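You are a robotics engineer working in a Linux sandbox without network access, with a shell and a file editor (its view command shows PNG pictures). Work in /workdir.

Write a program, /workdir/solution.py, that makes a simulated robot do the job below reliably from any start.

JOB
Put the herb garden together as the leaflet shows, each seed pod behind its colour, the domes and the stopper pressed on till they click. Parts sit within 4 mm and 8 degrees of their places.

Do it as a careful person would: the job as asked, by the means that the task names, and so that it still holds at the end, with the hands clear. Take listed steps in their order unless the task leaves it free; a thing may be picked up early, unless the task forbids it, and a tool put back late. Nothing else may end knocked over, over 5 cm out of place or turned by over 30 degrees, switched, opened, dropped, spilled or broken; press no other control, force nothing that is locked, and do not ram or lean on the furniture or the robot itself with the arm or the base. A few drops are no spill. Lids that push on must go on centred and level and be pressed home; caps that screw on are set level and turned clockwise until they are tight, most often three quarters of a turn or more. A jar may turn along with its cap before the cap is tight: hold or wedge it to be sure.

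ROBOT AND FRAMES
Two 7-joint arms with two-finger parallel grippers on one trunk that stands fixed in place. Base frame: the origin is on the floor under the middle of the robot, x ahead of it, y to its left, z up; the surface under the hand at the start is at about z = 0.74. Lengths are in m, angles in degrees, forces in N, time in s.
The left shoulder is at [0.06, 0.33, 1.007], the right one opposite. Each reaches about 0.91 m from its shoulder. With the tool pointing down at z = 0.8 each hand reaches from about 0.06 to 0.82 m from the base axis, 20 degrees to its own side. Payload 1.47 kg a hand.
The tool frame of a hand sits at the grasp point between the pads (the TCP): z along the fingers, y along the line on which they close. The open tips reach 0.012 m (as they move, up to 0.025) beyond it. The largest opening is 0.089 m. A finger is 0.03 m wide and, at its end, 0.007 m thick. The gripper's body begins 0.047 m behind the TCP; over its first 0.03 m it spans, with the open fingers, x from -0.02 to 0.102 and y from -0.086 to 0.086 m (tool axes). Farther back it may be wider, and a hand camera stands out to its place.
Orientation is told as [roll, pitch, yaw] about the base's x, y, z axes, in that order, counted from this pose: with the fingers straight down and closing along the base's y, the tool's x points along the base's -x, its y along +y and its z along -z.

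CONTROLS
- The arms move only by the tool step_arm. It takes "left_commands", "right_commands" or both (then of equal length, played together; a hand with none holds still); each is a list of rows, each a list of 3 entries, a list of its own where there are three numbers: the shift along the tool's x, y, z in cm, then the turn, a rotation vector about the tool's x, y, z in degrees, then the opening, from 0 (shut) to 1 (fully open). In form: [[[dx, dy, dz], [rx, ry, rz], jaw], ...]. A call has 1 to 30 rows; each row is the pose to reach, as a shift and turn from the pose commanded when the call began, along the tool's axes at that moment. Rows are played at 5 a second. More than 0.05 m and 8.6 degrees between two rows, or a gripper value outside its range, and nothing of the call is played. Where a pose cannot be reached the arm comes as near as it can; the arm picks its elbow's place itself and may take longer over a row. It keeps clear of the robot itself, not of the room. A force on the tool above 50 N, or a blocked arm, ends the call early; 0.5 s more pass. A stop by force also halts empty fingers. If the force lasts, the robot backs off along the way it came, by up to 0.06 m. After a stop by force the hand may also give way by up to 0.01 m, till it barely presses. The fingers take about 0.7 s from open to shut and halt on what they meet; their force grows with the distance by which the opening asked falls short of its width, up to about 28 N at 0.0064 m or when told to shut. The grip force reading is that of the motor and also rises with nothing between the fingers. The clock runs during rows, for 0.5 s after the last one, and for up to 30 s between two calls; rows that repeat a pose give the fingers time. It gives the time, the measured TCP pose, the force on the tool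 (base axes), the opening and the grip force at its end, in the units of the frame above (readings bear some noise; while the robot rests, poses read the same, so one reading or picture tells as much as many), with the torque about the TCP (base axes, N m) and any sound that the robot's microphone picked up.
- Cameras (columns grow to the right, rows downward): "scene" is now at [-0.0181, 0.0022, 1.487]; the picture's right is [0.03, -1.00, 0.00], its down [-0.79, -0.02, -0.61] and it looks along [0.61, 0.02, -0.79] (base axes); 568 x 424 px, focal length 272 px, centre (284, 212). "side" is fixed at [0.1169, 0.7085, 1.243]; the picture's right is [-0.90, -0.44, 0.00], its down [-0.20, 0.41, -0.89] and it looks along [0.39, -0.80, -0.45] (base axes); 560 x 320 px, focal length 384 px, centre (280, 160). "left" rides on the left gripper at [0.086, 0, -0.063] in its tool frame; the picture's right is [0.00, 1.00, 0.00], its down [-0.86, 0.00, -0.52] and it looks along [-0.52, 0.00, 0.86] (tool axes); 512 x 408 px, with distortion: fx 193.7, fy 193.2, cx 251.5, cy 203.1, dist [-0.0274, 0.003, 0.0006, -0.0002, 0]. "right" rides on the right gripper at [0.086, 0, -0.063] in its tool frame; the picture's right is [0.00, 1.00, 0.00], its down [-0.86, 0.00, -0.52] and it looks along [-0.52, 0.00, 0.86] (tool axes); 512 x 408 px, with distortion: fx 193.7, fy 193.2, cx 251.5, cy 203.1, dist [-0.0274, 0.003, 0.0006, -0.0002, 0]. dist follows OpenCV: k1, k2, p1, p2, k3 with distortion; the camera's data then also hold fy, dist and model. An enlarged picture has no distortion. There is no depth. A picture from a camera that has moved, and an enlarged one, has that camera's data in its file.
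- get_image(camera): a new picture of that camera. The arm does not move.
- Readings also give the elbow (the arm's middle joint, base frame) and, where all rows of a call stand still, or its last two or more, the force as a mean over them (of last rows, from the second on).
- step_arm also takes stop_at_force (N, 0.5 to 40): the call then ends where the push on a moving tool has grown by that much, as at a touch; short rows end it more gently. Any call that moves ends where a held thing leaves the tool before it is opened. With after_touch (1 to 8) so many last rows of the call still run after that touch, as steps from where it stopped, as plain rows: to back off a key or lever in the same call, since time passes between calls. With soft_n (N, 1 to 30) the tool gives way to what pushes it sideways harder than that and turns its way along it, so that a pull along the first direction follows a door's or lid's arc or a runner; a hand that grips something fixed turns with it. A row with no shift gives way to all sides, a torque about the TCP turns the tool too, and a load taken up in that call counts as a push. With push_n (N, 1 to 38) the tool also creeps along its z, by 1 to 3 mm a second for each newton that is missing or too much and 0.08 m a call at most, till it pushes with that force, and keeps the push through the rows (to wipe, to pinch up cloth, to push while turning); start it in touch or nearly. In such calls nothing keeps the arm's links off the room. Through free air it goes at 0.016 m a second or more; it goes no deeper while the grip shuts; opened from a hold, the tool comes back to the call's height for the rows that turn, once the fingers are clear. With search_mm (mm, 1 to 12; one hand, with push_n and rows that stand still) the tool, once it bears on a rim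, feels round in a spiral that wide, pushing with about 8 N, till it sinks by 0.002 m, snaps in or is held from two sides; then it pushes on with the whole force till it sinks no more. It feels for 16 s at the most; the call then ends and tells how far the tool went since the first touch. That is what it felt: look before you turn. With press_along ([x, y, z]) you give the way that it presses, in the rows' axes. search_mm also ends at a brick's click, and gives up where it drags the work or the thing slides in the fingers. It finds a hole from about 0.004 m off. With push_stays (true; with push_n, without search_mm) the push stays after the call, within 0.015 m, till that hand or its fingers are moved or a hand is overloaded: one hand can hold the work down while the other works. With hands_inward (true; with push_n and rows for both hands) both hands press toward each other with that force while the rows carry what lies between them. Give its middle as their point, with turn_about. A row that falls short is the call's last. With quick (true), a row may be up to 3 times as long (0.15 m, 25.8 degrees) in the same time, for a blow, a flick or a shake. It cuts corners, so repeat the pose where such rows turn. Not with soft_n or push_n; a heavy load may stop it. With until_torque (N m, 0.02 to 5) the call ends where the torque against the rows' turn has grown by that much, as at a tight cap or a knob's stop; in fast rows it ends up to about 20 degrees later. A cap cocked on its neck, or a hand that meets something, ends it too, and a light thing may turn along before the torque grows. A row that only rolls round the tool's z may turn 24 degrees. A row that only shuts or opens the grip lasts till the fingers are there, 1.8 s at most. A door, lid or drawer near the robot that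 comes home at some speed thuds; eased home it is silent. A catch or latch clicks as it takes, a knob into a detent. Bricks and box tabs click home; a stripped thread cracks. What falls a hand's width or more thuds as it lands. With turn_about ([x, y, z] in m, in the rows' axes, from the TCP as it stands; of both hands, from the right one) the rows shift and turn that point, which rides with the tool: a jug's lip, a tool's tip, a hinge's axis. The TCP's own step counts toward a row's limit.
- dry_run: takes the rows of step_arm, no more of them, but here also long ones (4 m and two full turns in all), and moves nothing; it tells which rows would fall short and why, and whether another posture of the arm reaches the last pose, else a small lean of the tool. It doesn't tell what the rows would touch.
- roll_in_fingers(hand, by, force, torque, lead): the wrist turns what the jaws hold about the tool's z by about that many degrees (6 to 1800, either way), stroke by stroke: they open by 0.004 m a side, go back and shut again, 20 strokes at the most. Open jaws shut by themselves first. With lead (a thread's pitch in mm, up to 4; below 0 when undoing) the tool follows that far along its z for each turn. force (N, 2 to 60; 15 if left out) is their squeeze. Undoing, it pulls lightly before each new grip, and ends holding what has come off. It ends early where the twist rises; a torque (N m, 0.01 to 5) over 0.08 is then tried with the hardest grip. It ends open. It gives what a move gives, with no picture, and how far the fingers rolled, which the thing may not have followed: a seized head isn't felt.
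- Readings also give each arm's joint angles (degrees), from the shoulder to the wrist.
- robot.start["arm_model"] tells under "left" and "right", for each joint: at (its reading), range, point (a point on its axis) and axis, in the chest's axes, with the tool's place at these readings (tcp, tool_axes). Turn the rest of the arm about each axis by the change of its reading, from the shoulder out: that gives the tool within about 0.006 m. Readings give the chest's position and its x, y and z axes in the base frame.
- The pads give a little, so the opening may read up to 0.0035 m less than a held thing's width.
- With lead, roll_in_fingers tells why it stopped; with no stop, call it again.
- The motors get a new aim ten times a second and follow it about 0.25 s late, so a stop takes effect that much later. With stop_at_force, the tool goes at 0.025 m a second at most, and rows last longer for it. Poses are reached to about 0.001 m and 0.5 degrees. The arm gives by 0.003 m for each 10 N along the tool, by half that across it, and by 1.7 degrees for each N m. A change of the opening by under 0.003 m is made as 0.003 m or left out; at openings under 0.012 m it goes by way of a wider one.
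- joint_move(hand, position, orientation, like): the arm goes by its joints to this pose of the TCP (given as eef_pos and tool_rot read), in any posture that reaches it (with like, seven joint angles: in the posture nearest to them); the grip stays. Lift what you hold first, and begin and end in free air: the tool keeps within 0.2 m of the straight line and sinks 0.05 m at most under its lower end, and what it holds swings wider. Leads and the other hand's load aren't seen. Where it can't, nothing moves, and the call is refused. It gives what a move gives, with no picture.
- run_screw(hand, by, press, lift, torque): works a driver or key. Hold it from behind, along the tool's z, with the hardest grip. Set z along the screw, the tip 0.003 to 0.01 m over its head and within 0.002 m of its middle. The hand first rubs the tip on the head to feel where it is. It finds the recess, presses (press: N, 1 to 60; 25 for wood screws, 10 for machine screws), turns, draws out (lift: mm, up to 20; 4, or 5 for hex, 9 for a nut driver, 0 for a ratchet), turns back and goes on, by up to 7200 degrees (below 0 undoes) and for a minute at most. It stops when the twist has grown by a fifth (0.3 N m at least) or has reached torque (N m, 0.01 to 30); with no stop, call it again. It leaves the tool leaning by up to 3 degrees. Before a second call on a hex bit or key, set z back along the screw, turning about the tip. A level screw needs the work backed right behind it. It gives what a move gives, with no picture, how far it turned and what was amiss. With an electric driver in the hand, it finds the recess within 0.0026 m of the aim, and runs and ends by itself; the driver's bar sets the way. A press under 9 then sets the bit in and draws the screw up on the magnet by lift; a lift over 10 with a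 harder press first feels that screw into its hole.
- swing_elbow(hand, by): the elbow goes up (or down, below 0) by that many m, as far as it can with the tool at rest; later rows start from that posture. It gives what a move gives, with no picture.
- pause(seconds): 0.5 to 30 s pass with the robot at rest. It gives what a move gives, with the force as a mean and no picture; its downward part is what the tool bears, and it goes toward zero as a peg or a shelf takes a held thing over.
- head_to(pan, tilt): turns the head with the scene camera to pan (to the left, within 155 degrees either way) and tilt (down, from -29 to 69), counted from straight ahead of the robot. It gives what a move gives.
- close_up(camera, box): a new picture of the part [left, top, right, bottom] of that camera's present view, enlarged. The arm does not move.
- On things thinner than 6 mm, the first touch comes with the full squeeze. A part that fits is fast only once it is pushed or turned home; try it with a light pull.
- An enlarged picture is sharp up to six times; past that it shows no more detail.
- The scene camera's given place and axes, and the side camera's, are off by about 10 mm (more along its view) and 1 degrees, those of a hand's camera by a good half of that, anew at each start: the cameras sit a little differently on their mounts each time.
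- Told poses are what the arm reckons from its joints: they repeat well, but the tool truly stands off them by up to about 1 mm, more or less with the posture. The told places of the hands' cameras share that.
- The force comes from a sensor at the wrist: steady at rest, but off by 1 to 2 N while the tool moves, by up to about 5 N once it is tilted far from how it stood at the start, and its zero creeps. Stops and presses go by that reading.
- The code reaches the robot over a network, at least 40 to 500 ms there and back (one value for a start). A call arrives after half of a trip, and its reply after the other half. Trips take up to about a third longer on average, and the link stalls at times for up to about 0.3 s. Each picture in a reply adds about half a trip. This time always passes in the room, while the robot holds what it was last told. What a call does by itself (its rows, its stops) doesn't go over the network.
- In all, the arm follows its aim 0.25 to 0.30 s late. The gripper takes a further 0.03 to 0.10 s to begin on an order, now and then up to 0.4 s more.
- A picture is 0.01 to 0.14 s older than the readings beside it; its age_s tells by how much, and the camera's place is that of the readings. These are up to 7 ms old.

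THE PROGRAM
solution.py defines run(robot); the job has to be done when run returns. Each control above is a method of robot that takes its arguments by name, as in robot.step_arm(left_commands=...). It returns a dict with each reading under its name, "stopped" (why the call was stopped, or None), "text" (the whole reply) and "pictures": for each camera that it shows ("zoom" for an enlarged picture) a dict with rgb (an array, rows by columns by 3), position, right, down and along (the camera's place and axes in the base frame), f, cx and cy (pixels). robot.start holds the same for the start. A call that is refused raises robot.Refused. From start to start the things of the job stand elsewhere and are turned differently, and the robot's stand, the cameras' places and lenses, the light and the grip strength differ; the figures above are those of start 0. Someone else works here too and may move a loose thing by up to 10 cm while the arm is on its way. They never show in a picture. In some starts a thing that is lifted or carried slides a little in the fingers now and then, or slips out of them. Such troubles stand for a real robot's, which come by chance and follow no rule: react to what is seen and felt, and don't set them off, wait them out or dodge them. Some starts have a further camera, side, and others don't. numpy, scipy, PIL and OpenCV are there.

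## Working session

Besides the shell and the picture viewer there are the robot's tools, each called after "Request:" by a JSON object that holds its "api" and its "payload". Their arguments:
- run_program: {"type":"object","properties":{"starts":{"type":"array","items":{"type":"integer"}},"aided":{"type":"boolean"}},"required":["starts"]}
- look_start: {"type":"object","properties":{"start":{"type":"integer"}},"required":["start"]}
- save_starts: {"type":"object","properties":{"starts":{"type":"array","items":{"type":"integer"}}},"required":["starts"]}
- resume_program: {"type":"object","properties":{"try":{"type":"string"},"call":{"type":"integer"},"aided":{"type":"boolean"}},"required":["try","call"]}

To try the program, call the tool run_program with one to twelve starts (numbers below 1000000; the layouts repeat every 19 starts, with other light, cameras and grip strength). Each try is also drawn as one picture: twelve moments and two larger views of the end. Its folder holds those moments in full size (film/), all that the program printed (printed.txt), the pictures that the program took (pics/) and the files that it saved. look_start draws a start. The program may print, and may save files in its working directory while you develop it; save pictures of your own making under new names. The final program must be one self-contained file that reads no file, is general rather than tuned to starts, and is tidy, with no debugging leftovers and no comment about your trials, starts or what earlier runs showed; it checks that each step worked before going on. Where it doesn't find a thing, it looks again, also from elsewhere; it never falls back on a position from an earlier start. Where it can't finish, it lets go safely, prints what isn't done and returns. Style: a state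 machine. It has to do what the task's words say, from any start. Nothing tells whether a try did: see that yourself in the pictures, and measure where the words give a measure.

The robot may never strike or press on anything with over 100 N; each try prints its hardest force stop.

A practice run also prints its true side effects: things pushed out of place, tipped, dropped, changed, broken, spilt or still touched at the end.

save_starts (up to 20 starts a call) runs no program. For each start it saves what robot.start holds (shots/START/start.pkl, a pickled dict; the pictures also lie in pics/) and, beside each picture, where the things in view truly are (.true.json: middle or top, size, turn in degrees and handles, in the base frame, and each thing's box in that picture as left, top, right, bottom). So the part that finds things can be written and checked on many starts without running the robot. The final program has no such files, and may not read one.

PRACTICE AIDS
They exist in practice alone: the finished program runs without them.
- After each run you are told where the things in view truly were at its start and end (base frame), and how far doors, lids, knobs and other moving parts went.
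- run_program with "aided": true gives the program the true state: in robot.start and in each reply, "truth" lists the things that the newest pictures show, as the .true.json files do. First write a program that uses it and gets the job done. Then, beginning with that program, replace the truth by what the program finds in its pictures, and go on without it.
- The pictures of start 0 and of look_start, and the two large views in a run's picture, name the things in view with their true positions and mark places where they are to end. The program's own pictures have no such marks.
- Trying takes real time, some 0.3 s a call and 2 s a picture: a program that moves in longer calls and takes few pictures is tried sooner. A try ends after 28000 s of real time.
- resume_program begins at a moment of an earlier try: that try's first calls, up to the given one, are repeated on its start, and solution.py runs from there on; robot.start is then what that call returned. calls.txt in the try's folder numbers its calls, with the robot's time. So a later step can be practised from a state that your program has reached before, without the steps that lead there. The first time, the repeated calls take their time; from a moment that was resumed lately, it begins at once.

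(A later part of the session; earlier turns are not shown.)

```bash
cd /workdir/dev; cat p1_geom.py kin.py p2_shape.py p2b_parts.py p2c_kinds.py
```

```text
import enum
import functools
import math

import cv2
import numpy as np
from scipy import ndimage, optimize
from scipy.spatial.transform import Rotation

# ----------------------------------------------------------------------------------------------
# Geometry.  Poses are 4 x 4 matrices; lengths are in metres and angles in degrees.
# ----------------------------------------------------------------------------------------------

MM = 0.001
UP = np.array([0.0, 0.0, 1.0])


def pose(position=(0, 0, 0), axes=None):
    matrix = np.eye(4)
    matrix[:3, 3] = position
    if axes is not None:
        matrix[:3, :3] = axes
    return matrix


def turn(vector):
    """Rotation matrix of a rotation vector in degrees."""
    return Rotation.from_rotvec(np.asarray(vector, float), degrees=True).as_matrix()


def turn_vector(axes):
    return Rotation.from_matrix(axes).as_rotvec(degrees=True)


def flat_pose(x, y, z, yaw=0.0):
    return pose((x, y, z), turn((0, 0, yaw)))


def inverse(matrix):
    axes = matrix[:3, :3].T
    return pose(-axes @ matrix[:3, 3], axes)


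def shifted(matrix, offset):
    return pose(matrix[:3, 3] + offset, matrix[:3, :3])


def raised(matrix, height):
    return shifted(matrix, height * UP)


def apply(matrix, points):
    return np.asarray(points) @ matrix[:3, :3].T + matrix[:3, 3]


def length(vectors):
    return np.linalg.norm(vectors, axis=-1)


def unit(vectors):
    return vectors / (length(vectors)[..., None] + 1e-12)


def wrap(angle):
    return (angle + 180.0) % 360.0 - 180.0


def bearing(vector):
    return math.degrees(math.atan2(vector[1], vector[0]))


def angle_between(a, b):
    return math.degrees(math.acos(np.clip(unit(a) @ unit(b), -1, 1)))


def disc(radius):
    return cv2.getStructuringElement(cv2.MORPH_ELLIPSE, (2 * radius + 1,) * 2)


def tool_axes(heading, lean=0.0):
    """Tool pointing down with its camera toward `heading`, the fingers swung that way by `lean`."""
    return turn((0, 0, heading)) @ turn((0, -lean, 0)) @ np.diag([1.0, -1.0, -1.0])


class Kinematics:
    """Forward and inverse kinematics of one arm, for many poses at once."""

    STRAIGHT_ELBOW = 23.0
    STIFFNESS = np.array([0, 0, 0.02, 0, 0.005, 0, 0.05])
    EASY = np.array([0, 0, 0, 0, 0, 0, 145])

    def __init__(self, model, chest):
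        self.zero = np.array(model["at"])
        self.low, self.high = np.array(model["range"]).T
        self.points = apply(chest, model["point"])
        self.axes = unit(np.array(model["axis"]) @ chest[:3, :3].T)
        tool = Rotation.from_matrix(np.array(model["tool_axes"]).T).as_matrix()
        self.tool = chest @ pose(model["tcp"], tool)
        self.shoulder = self.points[0]

    def forward(self, joints):
        """Tool poses, and the points and axes of the joints, for rows of joint angles."""
        count = len(joints)
        axes, shift = np.tile(np.eye(3), (count, 1, 1)), np.zeros((count, 3))
        points, directions = [], []
        for point, axis, angles in zip(self.points, self.axes, (joints - self.zero).T):
            points.append(axes @ point + shift)
            directions.append(axes @ axis)
            axes = axes @ turn(angles[:, None] * axis)
            shift = points[-1] - axes @ point
        tools = np.tile(np.eye(4), (count, 1, 1))
        tools[:, :3, :3], tools[:, :3, 3] = axes, shift
        return tools @ self.tool, np.stack(points, 1), np.stack(directions, 1)

    def inverse(self, targets, seed=None):
        """Joint angles for tool poses, and how much room (up to 1) each leaves the arm.

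        The posture is the nearest to `seed`, or else has the elbow up unless the wrist needs its help.
        """
        targets = np.asarray(targets)
        spin = self.axes[0, 2]
        wrist = targets[:, :3, 3] - 0.25 * targets[:, :3, 2] - self.shoulder
        swing = np.degrees(np.arctan2(wrist[:, 1], wrist[:, 0]))
        heading = np.degrees(np.arctan2(targets[:, 0, 1], -targets[:, 1, 1]))
        joints = np.tile([0.0, 15.0, 0.0, 95.0, 0.0, 70.0, 0.0], (len(targets), 1))
        joints[:, 0], joints[:, 6] = spin * swing, spin * wrap(swing - heading)
        if seed is not None:
            joints[:] = seed
        for round_ in range(36):
            tools, points, directions = self.forward(joints)
            twist = turn_vector(targets[:, :3, :3] @ tools[:, :3, :3].transpose(0, 2, 1))
            error = np.hstack([targets[:, :3, 3] - tools[:, :3, 3], 0.3 * np.radians(twist)])
            lever = np.cross(directions, tools[:, None, :3, 3] - points)
            jacobian = np.concatenate([lever, 0.3 * directions], 2)
            strain = np.radians(joints - np.clip(joints, -self.EASY, self.EASY))
            pull = self.STIFFNESS * 0.8 ** round_ * (strain != 0) * (seed is None)
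            normal = jacobian @ jacobian.transpose(0, 2, 1) + (pull[:, None] + 1e-4) * np.eye(7)
            drive = jacobian @ error[..., None] - (pull * strain)[..., None]
            step = np.degrees(np.linalg.solve(normal, drive)[..., 0])
            joints += step / np.maximum(1, np.abs(step).max(1, keepdims=True) / 20)
            joints[:, 3] = np.maximum(joints[:, 3], self.STRAIGHT_ELBOW + 5)
        room = np.minimum.reduce([
            (np.minimum(joints - self.low, self.high - joints).min(1) - 6) / 30,
            (joints[:, 3] - self.STRAIGHT_ELBOW - 18) / 35,
            (110 - np.abs(joints[:, 4])) / 70])
        return joints, np.where(length(error) < 0.002, np.minimum(room, 1.0), -1.0)
# ----------------------------------------------------------------------------------------------
# Shapes and views
# ----------------------------------------------------------------------------------------------


class Solid:
    """A profile of (offset, height) points swept round a rectangle; all sizes in millimetres.

    With no rectangle the solid is a turned body.  `marks` tells which of the profile's corners
    show as an edge wherever they are in sight; the others show only as part of the outline.
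    """

    def __init__(self, profile, half=(0, 0), at=(0, 0), marks=None, closed=False):
        offset, height = np.array(profile, float).T
        steps = 10 if half == (0, 0) else 4 if offset.max() > 3 else 1
        ring, outward = [], []
        for quarter, sign in enumerate([(1, 1), (-1, 1), (-1, -1), (1, -1)]):
            for angle in (quarter + np.arange(steps + (half != (0, 0))) / steps) * math.pi / 2:
                ring.append(np.multiply(sign, half) + at)
                outward.append((math.cos(angle), math.sin(angle)))
        plan = np.array(ring) + offset[:, None, None] * np.array(outward)
        self.grid = MM * np.dstack([plan, np.repeat(height[:, None], len(ring), 1)])
        self.marks = range(len(profile)) if marks is None else marks
        self.closed = closed


class Shape:
    """The faces and edges of a set of solids, and of lines printed on or cut into them."""

    def __init__(self, solids, lines=(), clear=False):
        self.clear = clear
        triangles, edges = [], []
        for solid in solids:
            grid = solid.grid
            if solid.closed:
                rings = np.concatenate([grid, grid[:1]])
            else:
                ends = grid[[0, -1]].mean(1, keepdims=True).repeat(grid.shape[1], 1)
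                rings = np.concatenate([ends[:1], grid, ends[1:]])
            a, d = rings[:-1], rings[1:]
            b, c = np.roll(a, -1, 1), np.roll(d, -1, 1)
            normal = unit(np.cross(c - a, d - b))
            triangles += [np.stack(corners, 2).reshape(-1, 3, 3) for corners in ((a, b, c), (a, c, d))]
            for index, ring in enumerate(grid):
                below = index - 1 if solid.closed else index
                marked = np.full((len(ring), 1), index in solid.marks)
                edges.append(np.hstack([ring, np.roll(ring, -1, 0), normal[below], normal[below + 1], marked]))
            sides = slice(None) if solid.closed else slice(1, -1)
            upright = [a[sides], d[sides], normal[sides], np.roll(normal[sides], 1, 1)]
            edges.append(np.dstack(upright + [np.zeros(a[sides].shape[:2])]).reshape(-1, 13))
        for line in lines:
            up = np.tile(UP, (len(line), 1))
            edges.append(np.hstack([line, np.roll(line, -1, 0), up, up, np.ones((len(line), 1))]))
        self.triangles = np.concatenate(triangles)
        first, second = (self.triangles[:, k] - self.triangles[:, 0] for k in (1, 2))
        self.triangles = self.triangles[length(np.cross(first, second)) > 1e-10]
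        self.edges = np.concatenate(edges)
        self.corners = np.unique(self.triangles.reshape(-1, 3).round(5), axis=0)
        self.middle = (self.corners.min(0) + self.corners.max(0)) / 2
        self.radius = length(self.corners - self.middle).max()

    def outline(self, eye, spacing):
        """Points and tangents along the edges that face an eye, in the shape's own frame."""
        start, end, one, other = (self.edges[:, k:k + 3] for k in (0, 3, 6, 9))
        facing = [((eye - start) * normal).sum(1) > 0 for normal in (one, other)]
        marked = (self.edges[:, 12] > 0) & (facing[0] | facing[1] | self.clear)
        shown = marked | (facing[0] != facing[1])
        start, span = start[shown], (end - start)[shown]
        total = np.concatenate([[0], np.cumsum(length(span))])
        at = np.arange(spacing / 2, total[-1], spacing)
        index = np.searchsorted(total, at) - 1
        tangents = unit(span[index])
        return start[index] + tangents * (at - total[index])[:, None], tangents


def hidden(points, triangles, slack=0.7 * MM):
    """Which points lie behind any of the triangles, all given in a camera's frame."""
    a, b, c = triangles[:, 0], triangles[:, 1], triangles[:, 2]
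    normal = np.cross(b - a, c - a)
    front = (normal * a).sum(1) < 0
    a, b, c, normal = a[front], b[front], c[front], normal[front]
    inside = np.ones((len(points), len(a)), bool)
    for first, second in ((a, b), (b, c), (c, a)):
        inside &= points @ np.cross(first, second).T < 0
    share = (normal * a).sum(1) / np.minimum(points @ normal.T, -1e-18)
    return (inside & ((1 - share) * length(points)[:, None] > slack)).any(1)


def circle(x, y, z, radius):
    angles = np.linspace(0, 2 * math.pi, 40, endpoint=False)
    return MM * np.stack([x + radius * np.cos(angles), y + radius * np.sin(angles), z + 0 * angles], 1)


def rectangle(x, y, z, half_x, half_y):
    return MM * np.array([(x + a * half_x, y + b * half_y, z) for a, b in ((1, 1), (-1, 1), (-1, -1), (1, -1))])


def block(x, y, z, size_x, size_y, size_z, bevel=0.6, marks=(1,)):
    """A box standing at height z, with slightly rounded upright edges."""
    return Solid([(bevel, z), (bevel, z + size_z)], (size_x / 2 - bevel, size_y / 2 - bevel), (x, y), marks)


# ----------------------------------------------------------------------------------------------
# The kit and the gripper (millimetres).  A part's origin is the middle of its foot as it stands
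# in the finished garden, with x along the tank and y toward the tank's socket.
# ----------------------------------------------------------------------------------------------

FULL_OPENING = 0.0889


def tip_reach(opening):
    """How far the finger tips stand beyond the TCP; the fingers swing on links as they close."""
    aside = 0.0355 - (FULL_OPENING - opening) / 2
    return 0.0129 - 0.042 + math.sqrt(0.055 ** 2 - aside ** 2)


def finger_boxes(opening):
    """The two fingers as boxes (x, y, z, sizes) in the tool's frame."""
    tip, half = tip_reach(opening) / MM, opening / MM / 2
    pieces = [(0, 37, 0, 7, 30), (20, 40, 0, 12, 22), (36, 52, 0, 22, 28), (48, 90, 3, 41, 34)]
    return [(0, side * (half + (inner + outer) / 2), tip - top, wide, outer - inner, top - low)
            for side in (1, -1) for low, top, inner, outer, wide in pieces]


@functools.lru_cache(maxsize=64)
def finger_shape(opening):
    """The fingers as they hide things from the hand's camera, a little oversize."""
    return Shape([block(x, y, z - 1, a + 2, b + 1.5, c + 2) for x, y, z, a, b, c in finger_boxes(opening)])


def rounded_block(x, y, size_x, size_y, size_z, bevel=1.5, corner=1.5, z=0):
    profile = [(corner - bevel, 0), (corner, bevel), (corner, size_z - bevel),
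               (corner - 0.3 * bevel, size_z - 0.3 * bevel), (corner - bevel, size_z)]
    return Solid([(r, z + h) for r, h in profile], (size_x / 2 - corner, size_y / 2 - corner), (x, y), ())


RING, SOCKET, FILLER = (-37.5, 22.5), (0, 73), (112, 31)
HOLES = {"basil": (-75, -10), "chive": (0, -10), "thyme": (75, -10)}
DECK_TOP = 13

TANK = Shape(
    [Solid([(11, 0), (12, 1), (12, 68.8), (11.6, 69.6), (10.8, 70), (9.9, 69.6), (9.5, 68.8), (9.5, 3)],
           (123, 47), marks=()),
     Solid([(20, 3), (20, 15), (17.6, 15), (17.6, 3)], at=RING, marks=(1, 2), closed=True),
     rounded_block(*SOCKET, 36.5, 28, 70, 2, 2)],
    [rectangle(*SOCKET, 70, 12.3, 8.3)])
DECK = Shape(
    [Solid([(8.5, 0), (8.5, 9)], (123, 47), marks=()),
     Solid([(11.7, 9), (11.7, DECK_TOP)], (123, 47.2), marks=()),
     rounded_block(0, 35, 70, 12, 19.5, z=DECK_TOP - 1.5)],
    [circle(*hole, DECK_TOP, 17.55) for hole in HOLES.values()] + [circle(*FILLER, DECK_TOP, 9.3)]
    + [rectangle(x, -46, DECK_TOP, 27.1, 8.8) for x, _ in HOLES.values()])
FILTER = Shape([Solid([(15, 0), (16, 2), (16, 50.5), (14.5, 52)], marks=(2, 3))])
BASKET = Shape([Solid([(14.2, 0), (17.2, 33), (22.5, 33), (22.5, 36), (19.2, 36), (19.2, 44), (16.2, 44),
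                       (16.2, 33), (12, 2)], marks=(3, 4, 5, 6))])
POD = Shape([Solid([(11.2, 0), (14, 22), (14, 55.5), (13.5, 56)], marks=(1, 3))], [circle(0, 0, 56, 5)])
DOME = Shape([Solid([(19.7, 0), (21.8, 0), (21.7, 29.5), (15, 32), (7.5, 33.5), (0.5, 34)], marks=(0, 1, 2))],
             clear=True)
STOPPER = Shape([Solid([(8.5, 0), (9, 8), (12.5, 8), (12.5, 20.1), (11, 21.6)], marks=(2, 3, 4))])
POST = Shape([block(0, 0, 0, 24, 16, 190, 0.8, (0, 1))])
LAMP = Shape([rounded_block(0, 0, 36, 27.4, 34), rounded_block(0, -32, 28, 42, 13),
              rounded_block(0, -77.5, 200, 53.5, 13.8, 2, 5.4)])


TABLE = 0.74
TRAY_FLOOR = TABLE + 4 * MM
LOOSE_HEIGHT = 0.075


def lattice(low, high, spacing):
    """Points all over the faces of a box."""
    lines = [np.linspace(a, b, 2 + int((b - a) / spacing)) for a, b in zip(low, high)]
    points = np.stack(np.meshgrid(*lines), -1).reshape(-1, 3)
    return points[((points == low) | (points == high)).any(1)]


class Rest:
    """One way for a shape to rest on a level surface, with points on it and points just beside it."""

    def __init__(self, shape, tilt, turns):
        corners = shape.corners @ turn(tilt).T
        low, high = corners.min(0), corners.max(0)
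        self.pose = pose(-np.append((low + high)[:2] / 2, low[2]), turn(tilt))
        self.height, self.radius = high[2] - low[2], length((high - low)[:2]) / 2
        self.turns = turns
        random = np.random.default_rng(0)
        triangles = apply(self.pose, shape.triangles)
        area = length(np.cross(triangles[:, 1] - triangles[:, 0], triangles[:, 2] - triangles[:, 0]))
        chosen = triangles[random.choice(len(area), 48, p=area / area.sum())]
        self.inside = (chosen * random.dirichlet((1, 1, 1), 48)[..., None]).sum(1)
        plan = np.zeros((400, 400), np.uint8)
        for triangle in triangles:
            cv2.fillConvexPoly(plan, (triangle[:, :2] / MM + 200).round().astype(np.int32), 1)
        gap = ndimage.distance_transform_edt(plan == 0)
        ring = cv2.findContours(np.uint8(gap < 4 + 40 * self.radius), cv2.RETR_EXTERNAL, cv2.CHAIN_APPROX_NONE)[0][0]
        ring = MM * (ring[np.linspace(0, len(ring), 24, endpoint=False).astype(int), 0] - 200)
        self.beside = np.array([np.insert(ring, 2, z, 1) for z in (0, self.height)])


class Grip:
    """A way to hold a part: the point `pad` mm along the edge of the finger tips lies at `point` of the part."""

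    def __init__(self, width, axes, pad, point, cost=0.0, spare=16):
        self.width, self.opening, self.cost = width * MM, (width + spare) * MM, cost
        self.tool = pose(np.multiply(point, MM) - axes @ (pad * MM, 0, tip_reach(self.width)), axes)


def top_grips(width, lowest, steepest, heading=0, at=(0, 0), cost=0.0):
    """Grips from above, upright or leaning, in which the fingers reach down to `lowest` on the part."""
    return [Grip(width, tool_axes(heading, lean), -8 * np.sign(lean),
                 (*at, lowest + 7 * math.sin(math.radians(abs(lean)))), cost + (lean / 32) ** 2)
            for lean in range(-steepest, steepest + 1, 10)]


class Kind:
    """A kind of part.

    `colour` and `tolerance` are tints (see `tint`) counted from the table's wood, `tilts` are the
    rotation vectors that lead to the ways it may rest, the likeliest first, and `likes` are the
    motions that leave it looking the same.
    """

    def __init__(self, name, shape, colour, tolerance, grips=(), tilts=((0, 0, 0),), likes=(np.eye(4),)):
        self.name, self.shape, self.grips, self.likes = name, shape, grips, np.array(likes)
        self.round = likes is SPINS
        self.colour, self.tolerance = np.array(colour), np.array(tolerance)
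        self.rests = [Rest(shape, tilt, not self.round or tilt[1] % 180 != 0) for tilt in tilts]


def round_kind(name, shape, grips, colour, tolerance=(0.3, 0.3, 1.0), lying=90):
    return Kind(name, shape, colour, tolerance, grips, [(0, 0, 0), (0, lying, 0), (0, 180, 0)], SPINS)


SPINS = [flat_pose(0, 0, 0, yaw) for yaw in range(0, 360, 15)]
POST_LIKES = [pose(POST.middle, turn(vector)) @ pose(-POST.middle) for vector in 180 * np.eye(4, 3)]
WHITE = (-0.22, 0.34, 0.3), (0.13, 0.13, 0.8)
POD_GRIPS = top_grips(28, 44, 30)
KINDS = {kind.name: kind for kind in [
    Kind("tank", TANK, *WHITE),
    Kind("deck", DECK, (-0.27, 0.27, 0.3), (0.1, 0.1, 0.6),
         top_grips(12.5, 16, 30, 0, (0, 35)) + top_grips(12.5, 16, 30, 180, (0, 35))),
    Kind("lamp", LAMP, *WHITE, top_grips(36, 12, 30, 90) + top_grips(27.4, 16, 30, 0) + top_grips(27.4, 16, 30, 180)),
    Kind("post", POST, *WHITE,
         [Grip(24, tool_axes(90, lean), -15, (0, -3.5, 128), abs(lean + 45) / 50, 8) for lean in (-35, -45, -55)],
         [(90, 0, 0), (0, 90, 0)], POST_LIKES),
    round_kind("filter", FILTER, top_grips(32, 34, 30), (-0.85, 0.9, -0.5)),
    round_kind("basket", BASKET, top_grips(38.4, 37.5, 20), (-0.1, 0.3, -2.1), (0.4, 0.4, 0.7), 76),
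    round_kind("basil", POD, POD_GRIPS, (-0.75, -0.3, -0.8)),
    round_kind("chive", POD, POD_GRIPS, (0.2, 1.0, -0.7)),
    round_kind("thyme", POD, POD_GRIPS, (0.55, -0.3, -0.4), (0.22, 0.22, 1.0)),
    round_kind("stopper", STOPPER, top_grips(25, 11, 30), (-0.75, 0.85, -0.3)),
    round_kind("dome", DOME, top_grips(44, 12, 30), (-0.14, 0.27, -0.2), (0.13, 0.13, 0.5))]}


class Thing:
    """A part of the kit, where it was last seen."""

    def __init__(self, kind, place):
        self.kind, self.shape, self.pose = kind, kind.shape, place

    @property
    def middle(self):
        return apply(self.pose, self.shape.middle)


class Seat:
    """A part's place (mm, in the tank's frame) and how it goes in.

    The part meets the earlier part `host` when it is `depth` above its place; from there it needs
    `force` to go home, and may click as it does.
    """

    def __init__(self, name, kind, place, host, depth, force=0, clicks=False):
        self.name, self.kind, self.host = name, KINDS[kind], host
        self.pose, self.depth, self.force, self.clicks = pose(np.multiply(place, MM)), depth * MM, force, clicks


LEAFLET = [
    Seat("filter", "filter", (*RING, 7), "tank", 8, 20),
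    Seat("deck", "deck", (0, 0, 61.8), "tank", 8),
    *[Seat(f"{herb} basket", "basket", (*hole, 42), "deck", 33) for herb, hole in HOLES.items()],
    *[Seat(f"{herb} pod", herb, (*hole, 46), f"{herb} basket", 40) for herb, hole in HOLES.items()],
    *[Seat(f"{herb} dome", "dome", (*hole, 77.5), f"{herb} basket", 8.5, 21, True) for herb, hole in HOLES.items()],
    Seat("stopper", "stopper", (*FILLER, 66), "deck", 8.8, 21, True),
    Seat("post", "post", (*SOCKET, 30), "tank", 40),
    Seat("lamp", "lamp", (*SOCKET, 193), "post", 27)]
```

```bash
cd /workdir/dev; cat p3_vision.py p3b_find.py
```

```text
# ----------------------------------------------------------------------------------------------
# Fitting shapes to pictures
# ----------------------------------------------------------------------------------------------


def camera_pose(picture):
    axes = np.array([picture["right"], picture["down"], picture["along"]]).T
    return pose(picture["position"], Rotation.from_matrix(axes).as_matrix())


class View:
    """An enlarged picture of a hand's camera, with the hand as it stood."""

    DIRECTIONS = 8

    def __init__(self, picture, hand):
        self.told = camera_pose(picture)
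        self.focal, self.centre = picture["f"], np.array([picture["cx"], picture["cy"]])
        self.hand, self.tool, self.opening = hand, hand.pose, hand.opening
        self.image = cv2.GaussianBlur(picture["rgb"].astype(np.float32), (0, 0), 1.0)
        self.size = np.array(self.image.shape[1::-1])
        self.slopes = [cv2.Sobel(self.image, -1, a, 1 - a, scale=1 / 8) for a in (1, 0)]
        self.noise = max(0.3, float(np.percentile(length(self.slopes[0]), 35)))
        self.edge_maps = {}

    @property
    def camera(self):
        return self.told @ self.hand.mount

    def pixels(self, points):
        """Where points given in the camera's frame show in the picture."""
        return self.centre + self.focal * points[..., :2] / np.maximum(points[..., 2:], 0.01)

    def project(self, points):
        return self.pixels(apply(inverse(self.camera), points))

    def contains(self, pixels, margin=4):
        return ((pixels >= margin) & (pixels < self.size - 1 - margin)).all(-1)

    def cast(self, pixels, height):
        """Where the rays through pixels meet the level plane at a height."""
        rays = np.insert((np.asarray(pixels) - self.centre) / self.focal, 2, 1.0, axis=-1) @ self.camera[:3, :3].T
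        return self.camera[:3, 3] + rays * ((height - self.camera[2, 3]) / np.minimum(rays[..., 2:], -0.05))

    def scale(self, point):
        """Pixels to the metre at a point."""
        return self.focal / max(0.05, apply(inverse(self.camera), point)[2])

    def edge_map(self, radius):
        """For each direction, how clear an edge across it lies within so many pixels."""
        if radius not in self.edge_maps:
            if radius == 0:
                angles = np.arange(self.DIRECTIONS) * math.pi / self.DIRECTIONS
                across = np.array([length(math.cos(a) * self.slopes[0] + math.sin(a) * self.slopes[1])
                                   for a in angles])
                clean = np.maximum(across - np.roll(across, self.DIRECTIONS // 2, 0) - self.noise, 0)
                nearby = np.array([cv2.dilate(layer, np.ones((3, 3))) for layer in across])
                maps = clean / (clean + 3 * self.noise) * (across / (nearby + 1e-6)) ** 4
            else:
                wide = [cv2.dilate(layer, disc(radius)) for layer in self.edge_map(0)]
                maps = np.array([cv2.GaussianBlur(layer, (0, 0), 0.6 * radius) for layer in wide])
            self.edge_maps[radius] = maps.astype(np.float32)
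        return self.edge_maps[radius]

    def edge_points(self, shape, placed, others=(), count=300):
        """A placed shape's edge points that are in sight, with their pixels and the edges' normals."""
        to_camera = inverse(self.camera)
        local = to_camera @ placed
        eye = inverse(local)[:3, 3]
        points, tangents = shape.outline(eye, 5 / self.scale(apply(placed, shape.middle)))
        seen = apply(local, points)
        index = np.flatnonzero(self.contains(self.pixels(seen)) & (seen[:, 2] > 0.03))
        index = index[np.unique(np.linspace(0, len(index) - 1, min(len(index), 2 * count)).astype(int))]
        screens = [(shape, placed), (finger_shape(self.opening), self.tool)]
        for other, place in screens + [(thing.shape, thing.pose) for thing in others]:
            if not other.clear and len(index):
                index = index[~hidden(seen[index], apply(to_camera @ place, other.triangles))]
        index = index[::max(1, round(len(index) / count))]
        pixels = self.pixels(seen[index])
        along = unit(self.pixels(apply(local, points[index] + 1e-4 * tangents[index])) - pixels)
        return points[index], pixels, along[:, ::-1] * (-1, 1)

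    def nearest_edges(self, pixels, normals, reach):
        """The picture's edges within reach along the normals: their pixels and how clear they are."""
        steps = np.arange(-reach - 1.5, reach + 1.6, 0.5)
        profile = 0
        for aside in (-2, 0, 2):
            spots = (pixels + aside * normals[:, ::-1] * (-1, 1))[:, None] + steps[:, None] * normals[:, None]
            profile += cv2.remap(self.image, spots.astype(np.float32), None, cv2.INTER_LINEAR,
                                 borderMode=cv2.BORDER_REPLICATE) / 3
        slope = length(profile[:, 4:] - profile[:, :-4]) / 2
        before, here, after = slope[:, :-2], slope[:, 1:-1], slope[:, 2:]
        strength = np.maximum(here - self.noise, 0)
        strength = strength / (strength + 2 * self.noise) * ((here >= before) & (here > after))
        offset = steps[3:-3] + 0.25 * (before - after) / np.minimum(before - 2 * here + after, -1e-6)
        best = np.arange(len(pixels)), (strength * np.exp(-(steps[3:-3] / reach) ** 2)).argmax(1)
        return pixels + np.clip(offset[best], -reach, reach)[:, None] * normals, strength[best]


def nudge(frame, changes):
    """Motions of the base frame for changes (mm and degrees, last axis) counted in `frame`."""
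    motion = np.tile(np.eye(4), changes.shape[:-1] + (1, 1))
    motion[..., :3, :3], motion[..., :3, 3] = turn(changes[..., 3:]), MM * changes[..., :3]
    return frame @ motion @ inverse(frame)


class Fit:
    """A shape fitted to views, starting from a guess.

    `spread` holds the guess's likely errors along and about the axes of `frame` (mm, degrees;
    0 where it is known).  `others` are things that may stand in the way.
    """

    def __init__(self, views, shape, guess, spread, frame=None, others=()):
        self.views, self.shape, self.guess, self.others = views, shape, guess, others
        self.spread = np.array(spread, float)
        self.frame = guess if frame is None else frame
        self.change = np.zeros(6)
        self.quality, self.count, self.matches = 0.0, 0, []
        self.search()
        for reach in (0.7 * MM, 0.45 * MM, 0.45 * MM):
            self.refine(reach)

    @property
    def pose(self):
        return nudge(self.frame, self.change) @ self.guess

    def pixels(self, view, points, changes):
        local = inverse(view.camera) @ nudge(self.frame, changes) @ self.guess
        return view.pixels(points @ np.swapaxes(local[..., :3, :3], -1, -2) + local[..., None, :3, 3])

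    def search(self):
        """Tries many poses on the edge maps, then ever closer round the best ones."""
        random = np.random.default_rng(0)
        lever = np.array([1.0] * 3 + [math.radians(self.shape.radius / MM) * 0.7] * 3)
        widest = (self.spread * lever).max()
        grain = max(0.4, widest / 5)
        changes = random.normal(size=(int(np.clip(1500 * widest, 1500, 6000)), 6)) * self.spread
        changes[0] = 0
        while True:
            score, total = np.zeros(len(changes)), 0
            for view in self.views:
                points, _, normals = view.edge_points(self.shape, self.pose, self.others, 120)
                radius = grain * MM * view.scale(apply(self.pose, self.shape.middle))
                maps = view.edge_map(2 ** int(np.clip(round(math.log2(radius) - 0.5), 0, 4)))
                direction = np.arctan2(normals[:, 1], normals[:, 0]) * view.DIRECTIONS / math.pi
                spots = np.clip(self.pixels(view, points, changes).round(), 0, view.size - 1).astype(int)
                score += maps[direction.round().astype(int) % view.DIRECTIONS, spots[..., 1], spots[..., 0]].sum(1)
                total += len(points)
            score = score / max(total, 1) - 0.004 * ((changes / (self.spread + 1e-9)) ** 2).sum(1)
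            best = changes[np.argsort(-score)[:40]]
            self.change = best[0]
            if grain < 0.2:
                return
            steps = random.normal(size=(40, 40, 6)) * np.minimum(0.8 * grain / lever, 0.5 * self.spread)
            steps[0] = 0
            changes = (best + steps).reshape(-1, 6)
            grain *= 0.55

    def refine(self, reach):
        """Pairs the shape's edges with the nearest in the pictures and solves for the pose."""
        self.matches = []
        for view in self.views:
            points, pixels, normals = view.edge_points(self.shape, self.pose, self.others)
            if len(points):
                span = max(1.5, reach * view.scale(apply(self.pose, self.shape.middle)))
                self.matches.append((view, points, normals, span, *view.nearest_edges(pixels, normals, span)))
        if not self.matches:
            return
        clearness = np.concatenate([match[-1] for match in self.matches])
        for _ in range(4):
            trials = self.change + 0.01 * np.vstack([np.zeros(6), np.diag(self.spread)])
            gaps = np.hstack([((self.pixels(view, points, trials) - found) * normals).sum(-1) / span
                              for view, points, normals, span, found, _ in self.matches])
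            slopes = (gaps[1:] - gaps[0]) / 0.01
            weighted = slopes * clearness / (1 + (gaps[0] / 0.35) ** 2) * 1.5
            prior = self.change / (self.spread + 1e-9)
            self.change = self.change - self.spread * np.linalg.solve(
                weighted @ slopes.T + np.eye(6), weighted @ gaps[0] + prior)
        self.count = len(clearness)
        self.quality = float((clearness * np.exp(-(gaps[0] / 0.7) ** 2)).mean())


# ----------------------------------------------------------------------------------------------
# Finding things
# ----------------------------------------------------------------------------------------------


def tint(image):
    """Log ratios of red and of blue to green, and log brightness; light only adds to these."""
    red, green, blue = np.moveaxis(np.log(image + 4), -1, 0)
    return np.stack([red - green, blue - green, (red + green + blue) / 3], -1)


def wood_tint(views):
    """The tint of the table top, which is most of what is warm and bright in views of the table."""
    tints = np.concatenate([tint(view.image[::4, ::4]).reshape(-1, 3) for view in views])
    warm = tints[tints[:, 1] < -0.15]
    return np.median(warm[warm[:, 2] > np.median(warm[:, 2])], 0)


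def likeness(view, colour, tolerance):
    """How well each pixel of a view matches a colour, from 0 to 1."""
    off = (tint(view.image) - view.hand.wood - colour) / tolerance
    return 1 / (1 + (0.7 * (off ** 2).sum(-1)) ** 2)


def covered(view, things, margin):
    """The pixels of a view that things or the hand's own fingers cover."""
    mask = np.zeros(view.size[::-1], np.uint8)
    for shape, place in [(finger_shape(view.opening), view.tool)] + [(t.shape, t.pose) for t in things]:
        for triangle in view.project(apply(place, shape.triangles)).round().astype(np.int32):
            cv2.fillConvexPoly(mask, triangle, 1)
    return cv2.dilate(mask, np.ones((2 * margin + 1,) * 2)) > 0


def sample(view, layer, points):
    """The values of a picture's layer where points show; NaN outside the picture."""
    pixels = view.project(points)
    column, row = np.moveaxis(np.clip(pixels.round(), 0, view.size - 1).astype(int), -1, 0)
    return np.where(view.contains(pixels, 0)[..., None], layer[row, column], np.nan)


def bareness(view):
    """How well each pixel matches the table's wood or the trays."""
    return np.maximum(likeness(view, (0, 0, -0.2), (0.12, 0.12, 1.0)), likeness(view, (0.04, 0.14, -0.7), (0.12, 0.14, 1.2)))


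def patch_score(views, layers, rest, spots):
    """How well views show a thing's colour on it and bare ground beside it, for rows of (x, y, z, yaw)."""
    cos, sin = np.cos(np.radians(spots[:, 3:])), np.sin(np.radians(spots[:, 3:]))
    x, y, z = np.concatenate([rest.inside, *rest.beside]).T
    points = np.stack([cos * x - sin * y, sin * x + cos * y, z + 0 * cos], -1) + spots[:, None, :3]
    total, weight = 0, 0
    for view, layer in zip(views, layers):
        inside, low, high = np.split(sample(view, layer, points), [len(rest.inside), -len(rest.beside[1])], 1)
        seen = np.isfinite(inside[..., 0]).mean(1)
        beside = np.nan_to_num(np.fmax(low[..., 1], high[..., 1]), nan=0.6).mean(1)
        total, weight = total + np.nan_to_num(inside[..., 0]).mean(1) * beside * seen ** 2, weight + seen ** 3
    return total / np.maximum(weight, 1)


def proposals(views, layers, rest, floor, count):
    """The likeliest distinct places of a thing that rests in a given way, with their scores."""
    random = np.random.default_rng(0)
    step = np.array([1, 1, 0, 0]) * (2 * MM + rest.radius / 12) + [0, 0, 0, 8 * rest.turns]
    seeds = np.concatenate([view.cast(np.argwhere(layer[..., 0] > 0.3)[:, ::-1], TABLE + rest.height / 2)
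                            for view, layer in zip(views, layers)])
    seeds = np.unique((seeds[:, :2] / step[0] / 2).round(), axis=0) * step[0] * 2
    yaws = np.arange(0, 360, 12) if rest.turns else [0]
    spots = np.array([(x, y, floor, yaw) for x, y in seeds for yaw in yaws]).reshape(-1, 4)
    scores = np.concatenate([patch_score(views, layers, rest, part) for part in np.array_split(spots, 20)])
    found = []
    while len(found) < count and len(spots) and scores.max() > 0.15:
        best = first = spots[scores.argmax()]
        for shrink in (1, 1, 0.7, 0.5, 0.3, 0.2):
            trials = np.vstack([best, best + shrink * step * random.normal(size=(200, 4))])
            trial_scores = patch_score(views, layers, rest, trials)
            best = trials[trial_scores.argmax()]
        found.append((trial_scores.max(), flat_pose(*best) @ rest.pose))
        for spot in (first, best):
            near = length(spots[:, :2] - spot[:2]) < 0.015 + 0.6 * rest.radius
            scores[near & (np.abs(wrap(spots[:, 3] - spot[3])) < 60)] = 0
    return found


def colour_layers(views, kind, known):
    """For each view: where it shows the kind's colour, and where bare ground, leaving out known things."""
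    layers = []
    for view in views:
        colour = likeness(view, kind.colour, kind.tolerance)
        layers.append(np.dstack([colour, np.clip(bareness(view) - colour, 0, 1)]))
        layers[-1][covered(view, known, 2)] = np.nan
    return layers


def showing(views, point, margin=20):
    return [view for view in views if view.contains(view.project(point), margin)]


def detect(views, kind, known, count):
    """Up to `count` things of a kind that the views show besides the known things."""
    layers = colour_layers(views, kind, known)
    rated = []
    floor, unsure = (TABLE, 0) if kind.name == "tank" else (TRAY_FLOOR, 1.5)
    for rank, rest in enumerate(kind.rests):
        for score, guess in proposals(views, layers, rest, floor, count + 3):
            middle = apply(guess, kind.shape.middle)
            if score > 0.35:
                slack = 3 + 30 * rest.radius
                fit = Fit(showing(views, middle, 0), kind.shape, guess, (slack, slack, unsure, 0, 0, 3 * rest.turns),
                          pose(middle), known)
                rated.append((score * fit.quality * (0.8 if rank else 1), Thing(kind, fit.pose)))
    found = []
    for rating, thing in sorted(rated, key=lambda entry: -entry[0]):
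        if rating > 0.14 and all(length(thing.middle - other.middle) > 0.03 for other in found):
            thing.rating = rating
            found.append(thing)
    return found[:count]


def still_there(views, thing, others):
    """Whether the views that show a thing's place show the thing."""
    seeing, kind = showing(views, thing.middle), thing.kind
    if not seeing:
        return True
    skin = apply(thing.pose @ inverse(kind.rests[0].pose), kind.rests[0].inside)
    colour = [sample(view, likeness(view, kind.colour, kind.tolerance)[..., None], skin) for view in seeing]
    fit = Fit(seeing, thing.shape, thing.pose, (1.5, 1.5, 1, 0, 0, 0.7), pose(thing.middle), others)
    return np.nanmean(colour) > 0.35 and fit.quality > 0.25


def solve_mount(fits):
    """How a camera truly sits on its mount, from fits of one level thing seen from several sides.

    Returns the mount's correction and the typical gap (mm) that is left between shape and pictures.
    """
    place = fits[0].guess

    def gaps(values):
        mount, placed = nudge(np.eye(4), values[:6]), nudge(place, values[6:]) @ place
        rows = [values / (15, 15, 15, 2, 2, 2, 30, 30, 0.7, 0.1, 0.1, 5)]
        for view, points, normals, _, found, clearness in (match for fit in fits for match in fit.matches):
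            pixels = view.pixels(apply(inverse(view.told @ mount) @ placed, points))
            rows.append(((pixels - found) * normals).sum(1) * clearness / view.scale(place[:3, 3]) / MM)
        return np.concatenate(rows)

    best = optimize.least_squares(gaps, np.zeros(12), loss="soft_l1")
    return nudge(np.eye(4), best.x[:6]), float(np.sqrt(np.mean(best.fun ** 2)))
```

```bash
cd /workdir/dev; cat p4_hand.py p5_plan.py
```

```text
# ----------------------------------------------------------------------------------------------
# The hands
# ----------------------------------------------------------------------------------------------


class Setback(Exception):
    """A step did not work out."""


class Hand:
    """One arm with its gripper and camera."""

    FLIP = np.diag([-1.0, 1.0, -1.0])

    def __init__(self, robot, side):
        self.robot, self.side, start = robot, side, robot.start
        self.arm = Kinematics(start["arm_model"][side], pose(start["chest position"], np.array(start["chest axes"]).T))
        self.jaw, self.held_width, self.clicked = FULL_OPENING, 0.0, False
        self.read(start)
        picture = start["pictures"][side]
        self.lens = inverse(self.pose) @ camera_pose(picture)
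        self.focal, self.centre = picture["f"], np.array([picture["cx"], picture["cy"]])
        self.size = np.array(picture["rgb"].shape[1::-1])
        self.mount, self.wood = np.eye(4), None

    def read(self, reply, asked=None):
        """Takes in a reply.  Moves count from `goal`: the pose asked for if it was reached, else the one read."""
        angles = Rotation.from_euler("xyz", reply[self.side + "_tool_rot"], degrees=True)
        self.pose = pose(reply[self.side + "_eef_pos"], angles.as_matrix() @ self.FLIP)
        self.joints = np.array(reply[self.side + "_joint angles"])
        self.force = np.array(reply[self.side + "_force"])
        self.opening = reply[self.side + "_grip_width"]
        self.stopped = reply.get("stopped")
        reached = asked is not None and not self.stopped and length(asked[:3, 3] - self.pose[:3, 3]) < 2.5 * MM
        self.goal = asked if reached and length(turn_vector(asked[:3, :3].T @ self.pose[:3, :3])) < 1 else self.pose
        self.clicked |= any(word in str(reply.get("heard")) for word in ("snap", "click"))
        if self.opening < self.held_width - 5 * MM:
            self.held_width = 0.0
            raise Setback("the part slipped out of the fingers")

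    def move(self, target=None, jaw=None, step=0.04, rest=1, **options):
        """Goes straight to a pose, in rows no longer than `step`, and rests there for some rows."""
        target = self.goal if target is None else target
        self.jaw = self.jaw if jaw is None else min(jaw, FULL_OPENING)
        way = inverse(self.goal) @ target
        shift, twist = way[:3, 3], turn_vector(way[:3, :3])
        count = max(1, math.ceil(length(shift) / step), math.ceil(length(twist) / 8))
        shares = np.minimum(np.arange(1, count + rest + 1) / count, 1)[:30]
        rows = [[(100 * share * shift).tolist(), (share * twist).tolist(), self.jaw / FULL_OPENING] for share in shares]
        self.read(self.robot.step_arm(**{self.side + "_commands": rows}, **options), None if options else target)
        if self.stopped and not options:
            raise Setback(f"the {self.side} hand was stopped: {self.stopped}")
        if count > 30 and not self.stopped:
            self.move(target, None, step, rest, **options)

    def lower(self, target, force=3.0):
        """Goes gently toward a pose until it meets something; returns how far above the pose it ends."""
        self.move(target, step=4 * MM, stop_at_force=force)
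        return self.pose[2, 3] - target[2, 3]

    def press(self, force, idle, **options):
        """Presses straight down on what it touches, then eases off; `idle` is the force read in free air."""
        down = (self.pose[:3, :3].T @ -UP).tolist()
        self.move(rest=9, push_n=float(np.clip(force + idle[2], 1, 38)), press_along=down, **options)
        self.move(rest=7, push_n=float(max(1, 1 + idle[2])), press_along=down)

    def swing(self, target, joints):
        """Goes to a pose by the joints, into the posture nearest to the given one."""
        angles = Rotation.from_matrix(target[:3, :3] @ self.FLIP).as_euler("xyz", degrees=True)
        self.read(self.robot.joint_move(hand=self.side, position=target[:3, 3].tolist(),
                                        orientation=angles.tolist(), like=joints.tolist()), target)
        if self.stopped:
            raise Setback(f"the {self.side} hand was stopped: {self.stopped}")

    def picture(self, box):
        reply = self.robot.close_up(camera=self.side, box=[int(round(edge)) for edge in box])
        return View(reply["pictures"]["zoom"], self)

    def look(self, point, radius):
        """An enlarged picture of what lies round a point."""
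        seen = apply(inverse(self.pose @ self.lens @ self.mount), point)
        depth = max(seen[2], 0.03)
        half = np.clip(2 * self.focal * radius / depth / self.size[1], 1 / 6, 1) * self.size / 2
        middle = np.clip(self.centre + self.focal * seen[:2] / depth, half, self.size - half)
        return self.picture([*(middle - half), *(middle + half)])


# ----------------------------------------------------------------------------------------------
# Room to move
# ----------------------------------------------------------------------------------------------


@functools.lru_cache(maxsize=64)
def hand_points(opening):
    """Points all over the fingers, the gripper, its camera and the wrist, in the tool's frame."""
    boxes = [((x - a / 2, y - b / 2, z), (x + a / 2, y + b / 2, z + c), 4 + b / 4)
             for x, y, z, a, b, c in finger_boxes(opening)]
    boxes += [((-20, -55, -80), (102, 55, -47), 11), ((-40, -55, -170), (55, 55, -77), 16),
              ((-65, -65, -300), (65, 65, -170), 30)]
    return MM * np.concatenate([lattice(*box) for box in boxes])


class Terrain:
    """The heights of all that stands on the table, as they are and widened by several margins."""

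    CELL, CORNER, SIZE = 2 * MM, np.array([0.0, -0.9]), (560, 900)
    MARGINS = (2, 4, 8, 16, 28)
    COSTS = np.array([np.inf, 1.0, 0.5, 0.2, 0.05, 0.0])

    def __init__(self, fixtures, things):
        heights = np.full(self.SIZE, TABLE, np.float32)
        triangles = np.concatenate([np.zeros((0, 3, 3))] + [apply(t.pose, t.shape.triangles) for t in things])
        for triangle in triangles[np.argsort(triangles[..., 2].max(1))]:
            cv2.fillConvexPoly(heights, self.cells(triangle)[:, ::-1].astype(np.int32), triangle[:, 2].max())
        self.heights = np.maximum(heights, fixtures)
        self.widened = [cv2.dilate(self.heights, disc(round(margin * MM / self.CELL))) for margin in self.MARGINS]

    @classmethod
    def cells(cls, points):
        return np.clip(((points[..., :2] - cls.CORNER) / cls.CELL).round(), 0, np.subtract(cls.SIZE, 1)).astype(int)

    def headroom(self, points, margin=None):
        """How far each set of points (last but one axis) stays above the terrain."""
        heights = self.heights if margin is None else self.widened[self.MARGINS.index(margin)]
        return (points[..., 2] - heights[tuple(np.moveaxis(self.cells(points), -1, 0))]).min(-1)

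    def crowding(self, points):
        """A cost for each set of points that grows as they come nearer to anything."""
        return self.COSTS[sum(self.headroom(points, margin) > 0.5 * MM for margin in self.MARGINS)]


def map_fixtures(views, things):
    """Heights of the large things on the table that are no parts of the kit.

    They stand where no view shows the ground, and reach up as far as no view sees past them.
    """
    coarse = 4
    rows, columns = np.indices(np.floor_divide(Terrain.SIZE, coarse))
    ground = (np.dstack([rows, columns]) + 0.5) * coarse * Terrain.CELL + Terrain.CORNER
    layers = [np.where(covered(view, things, 5), np.nan, bareness(view))[..., None] for view in views]
    heights, standing = np.zeros(rows.shape, np.float32), None
    for z in TABLE + np.arange(0, 0.28, 0.02):
        bare = np.fmax.reduce([sample(view, layer, np.insert(ground, 2, z, -1))[..., 0]
                               for view, layer in zip(views, layers)])
        if standing is None:
            standing = ndimage.binary_opening(ndimage.binary_closing(bare < 0.3), np.ones((5, 5)))
        standing &= ~ndimage.binary_opening(bare > 0.3)
        heights[standing] = z + 0.02
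    return np.kron(heights, np.ones((coarse, coarse), np.float32))


def spread_out(points, poses):
    """Points of a tool's frame as they stand for each of many poses."""
    return points @ poses[:, :3, :3].transpose(0, 2, 1) + poses[:, None, :3, 3]


def tool_costs(hand, tools, opening, terrain, lift):
    """How awkward it is to come down on each of many tool poses from `lift` above; infinite where it can't be done."""
    costs, joints = np.full(len(tools), np.inf), np.zeros((len(tools), 7))
    index = np.flatnonzero((tools[:, 2, 2] < -0.4) & (np.abs(tools[:, 2, 1]) < 0.2)
                           & (length(tools[:, :2, 3] - hand.arm.shoulder[:2]) < 0.9))
    if len(index):
        costs[index] = terrain.crowding(spread_out(hand_points(opening), tools[index]))
        index = index[np.isfinite(costs[index])]
    if len(index):
        found, room = hand.arm.inverse(np.concatenate([tools[index], [raised(tool, lift) for tool in tools[index]]]))
        room = np.minimum(*np.split(room, 2))
        joints[index] = found[:len(index)]
        costs[index] += np.where(room > 0, 1.2 * (1 - room) ** 2, np.inf)
    return costs, joints


def route(hand, target, terrain, load):
    """The lowest clear way to a pose: a pose to rise to, then poses with their joints to swing to."""
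    points = np.concatenate([hand_points(round(hand.opening, 3))[::3], load])
    lifts = np.arange(0, 0.34, 0.02)

    def lifted(tool):
        lowest = apply(tool, points)[:, 2].min()
        return np.array([raised(tool, max(0, TABLE + LOOSE_HEIGHT + lift - lowest)) for lift in lifts])

    halfway = (hand.pose[:3, 3] + target[:3, 3]) / 2
    inward = 0.12 * unit((hand.arm.shoulder - halfway) * (1, 1, 0))
    starts, ends = lifted(hand.pose), lifted(target)
    first, last = (starts, *hand.arm.inverse(starts, hand.joints)), (ends, *hand.arm.inverse(ends))
    ways = [[first, last]]
    for place in (hand.pose[:3, 3], halfway + inward):
        between = lifted(pose(place, target[:3, :3]))
        ways.append([first, (between, *hand.arm.inverse(between)), last])
    for _, level, way in sorted((level + 3 * index, level, index) for level in range(len(lifts)) for index in range(3)):
        stops = [(poses[level], joints[level], room[level]) for poses, joints, room in ways[way]]
        if min(room for _, _, room in stops) > -0.3:
            path = np.concatenate([np.linspace(a[1], b[1], 30) for a, b in zip(stops, stops[1:])])
            if terrain.headroom(spread_out(points, hand.arm.forward(path)[0]), 16).min() > 0.015:
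                return stops[0][0], [stop[:2] for stop in stops[1:]]
    raise Setback("there is no clear way for the " + hand.side + " hand")
```

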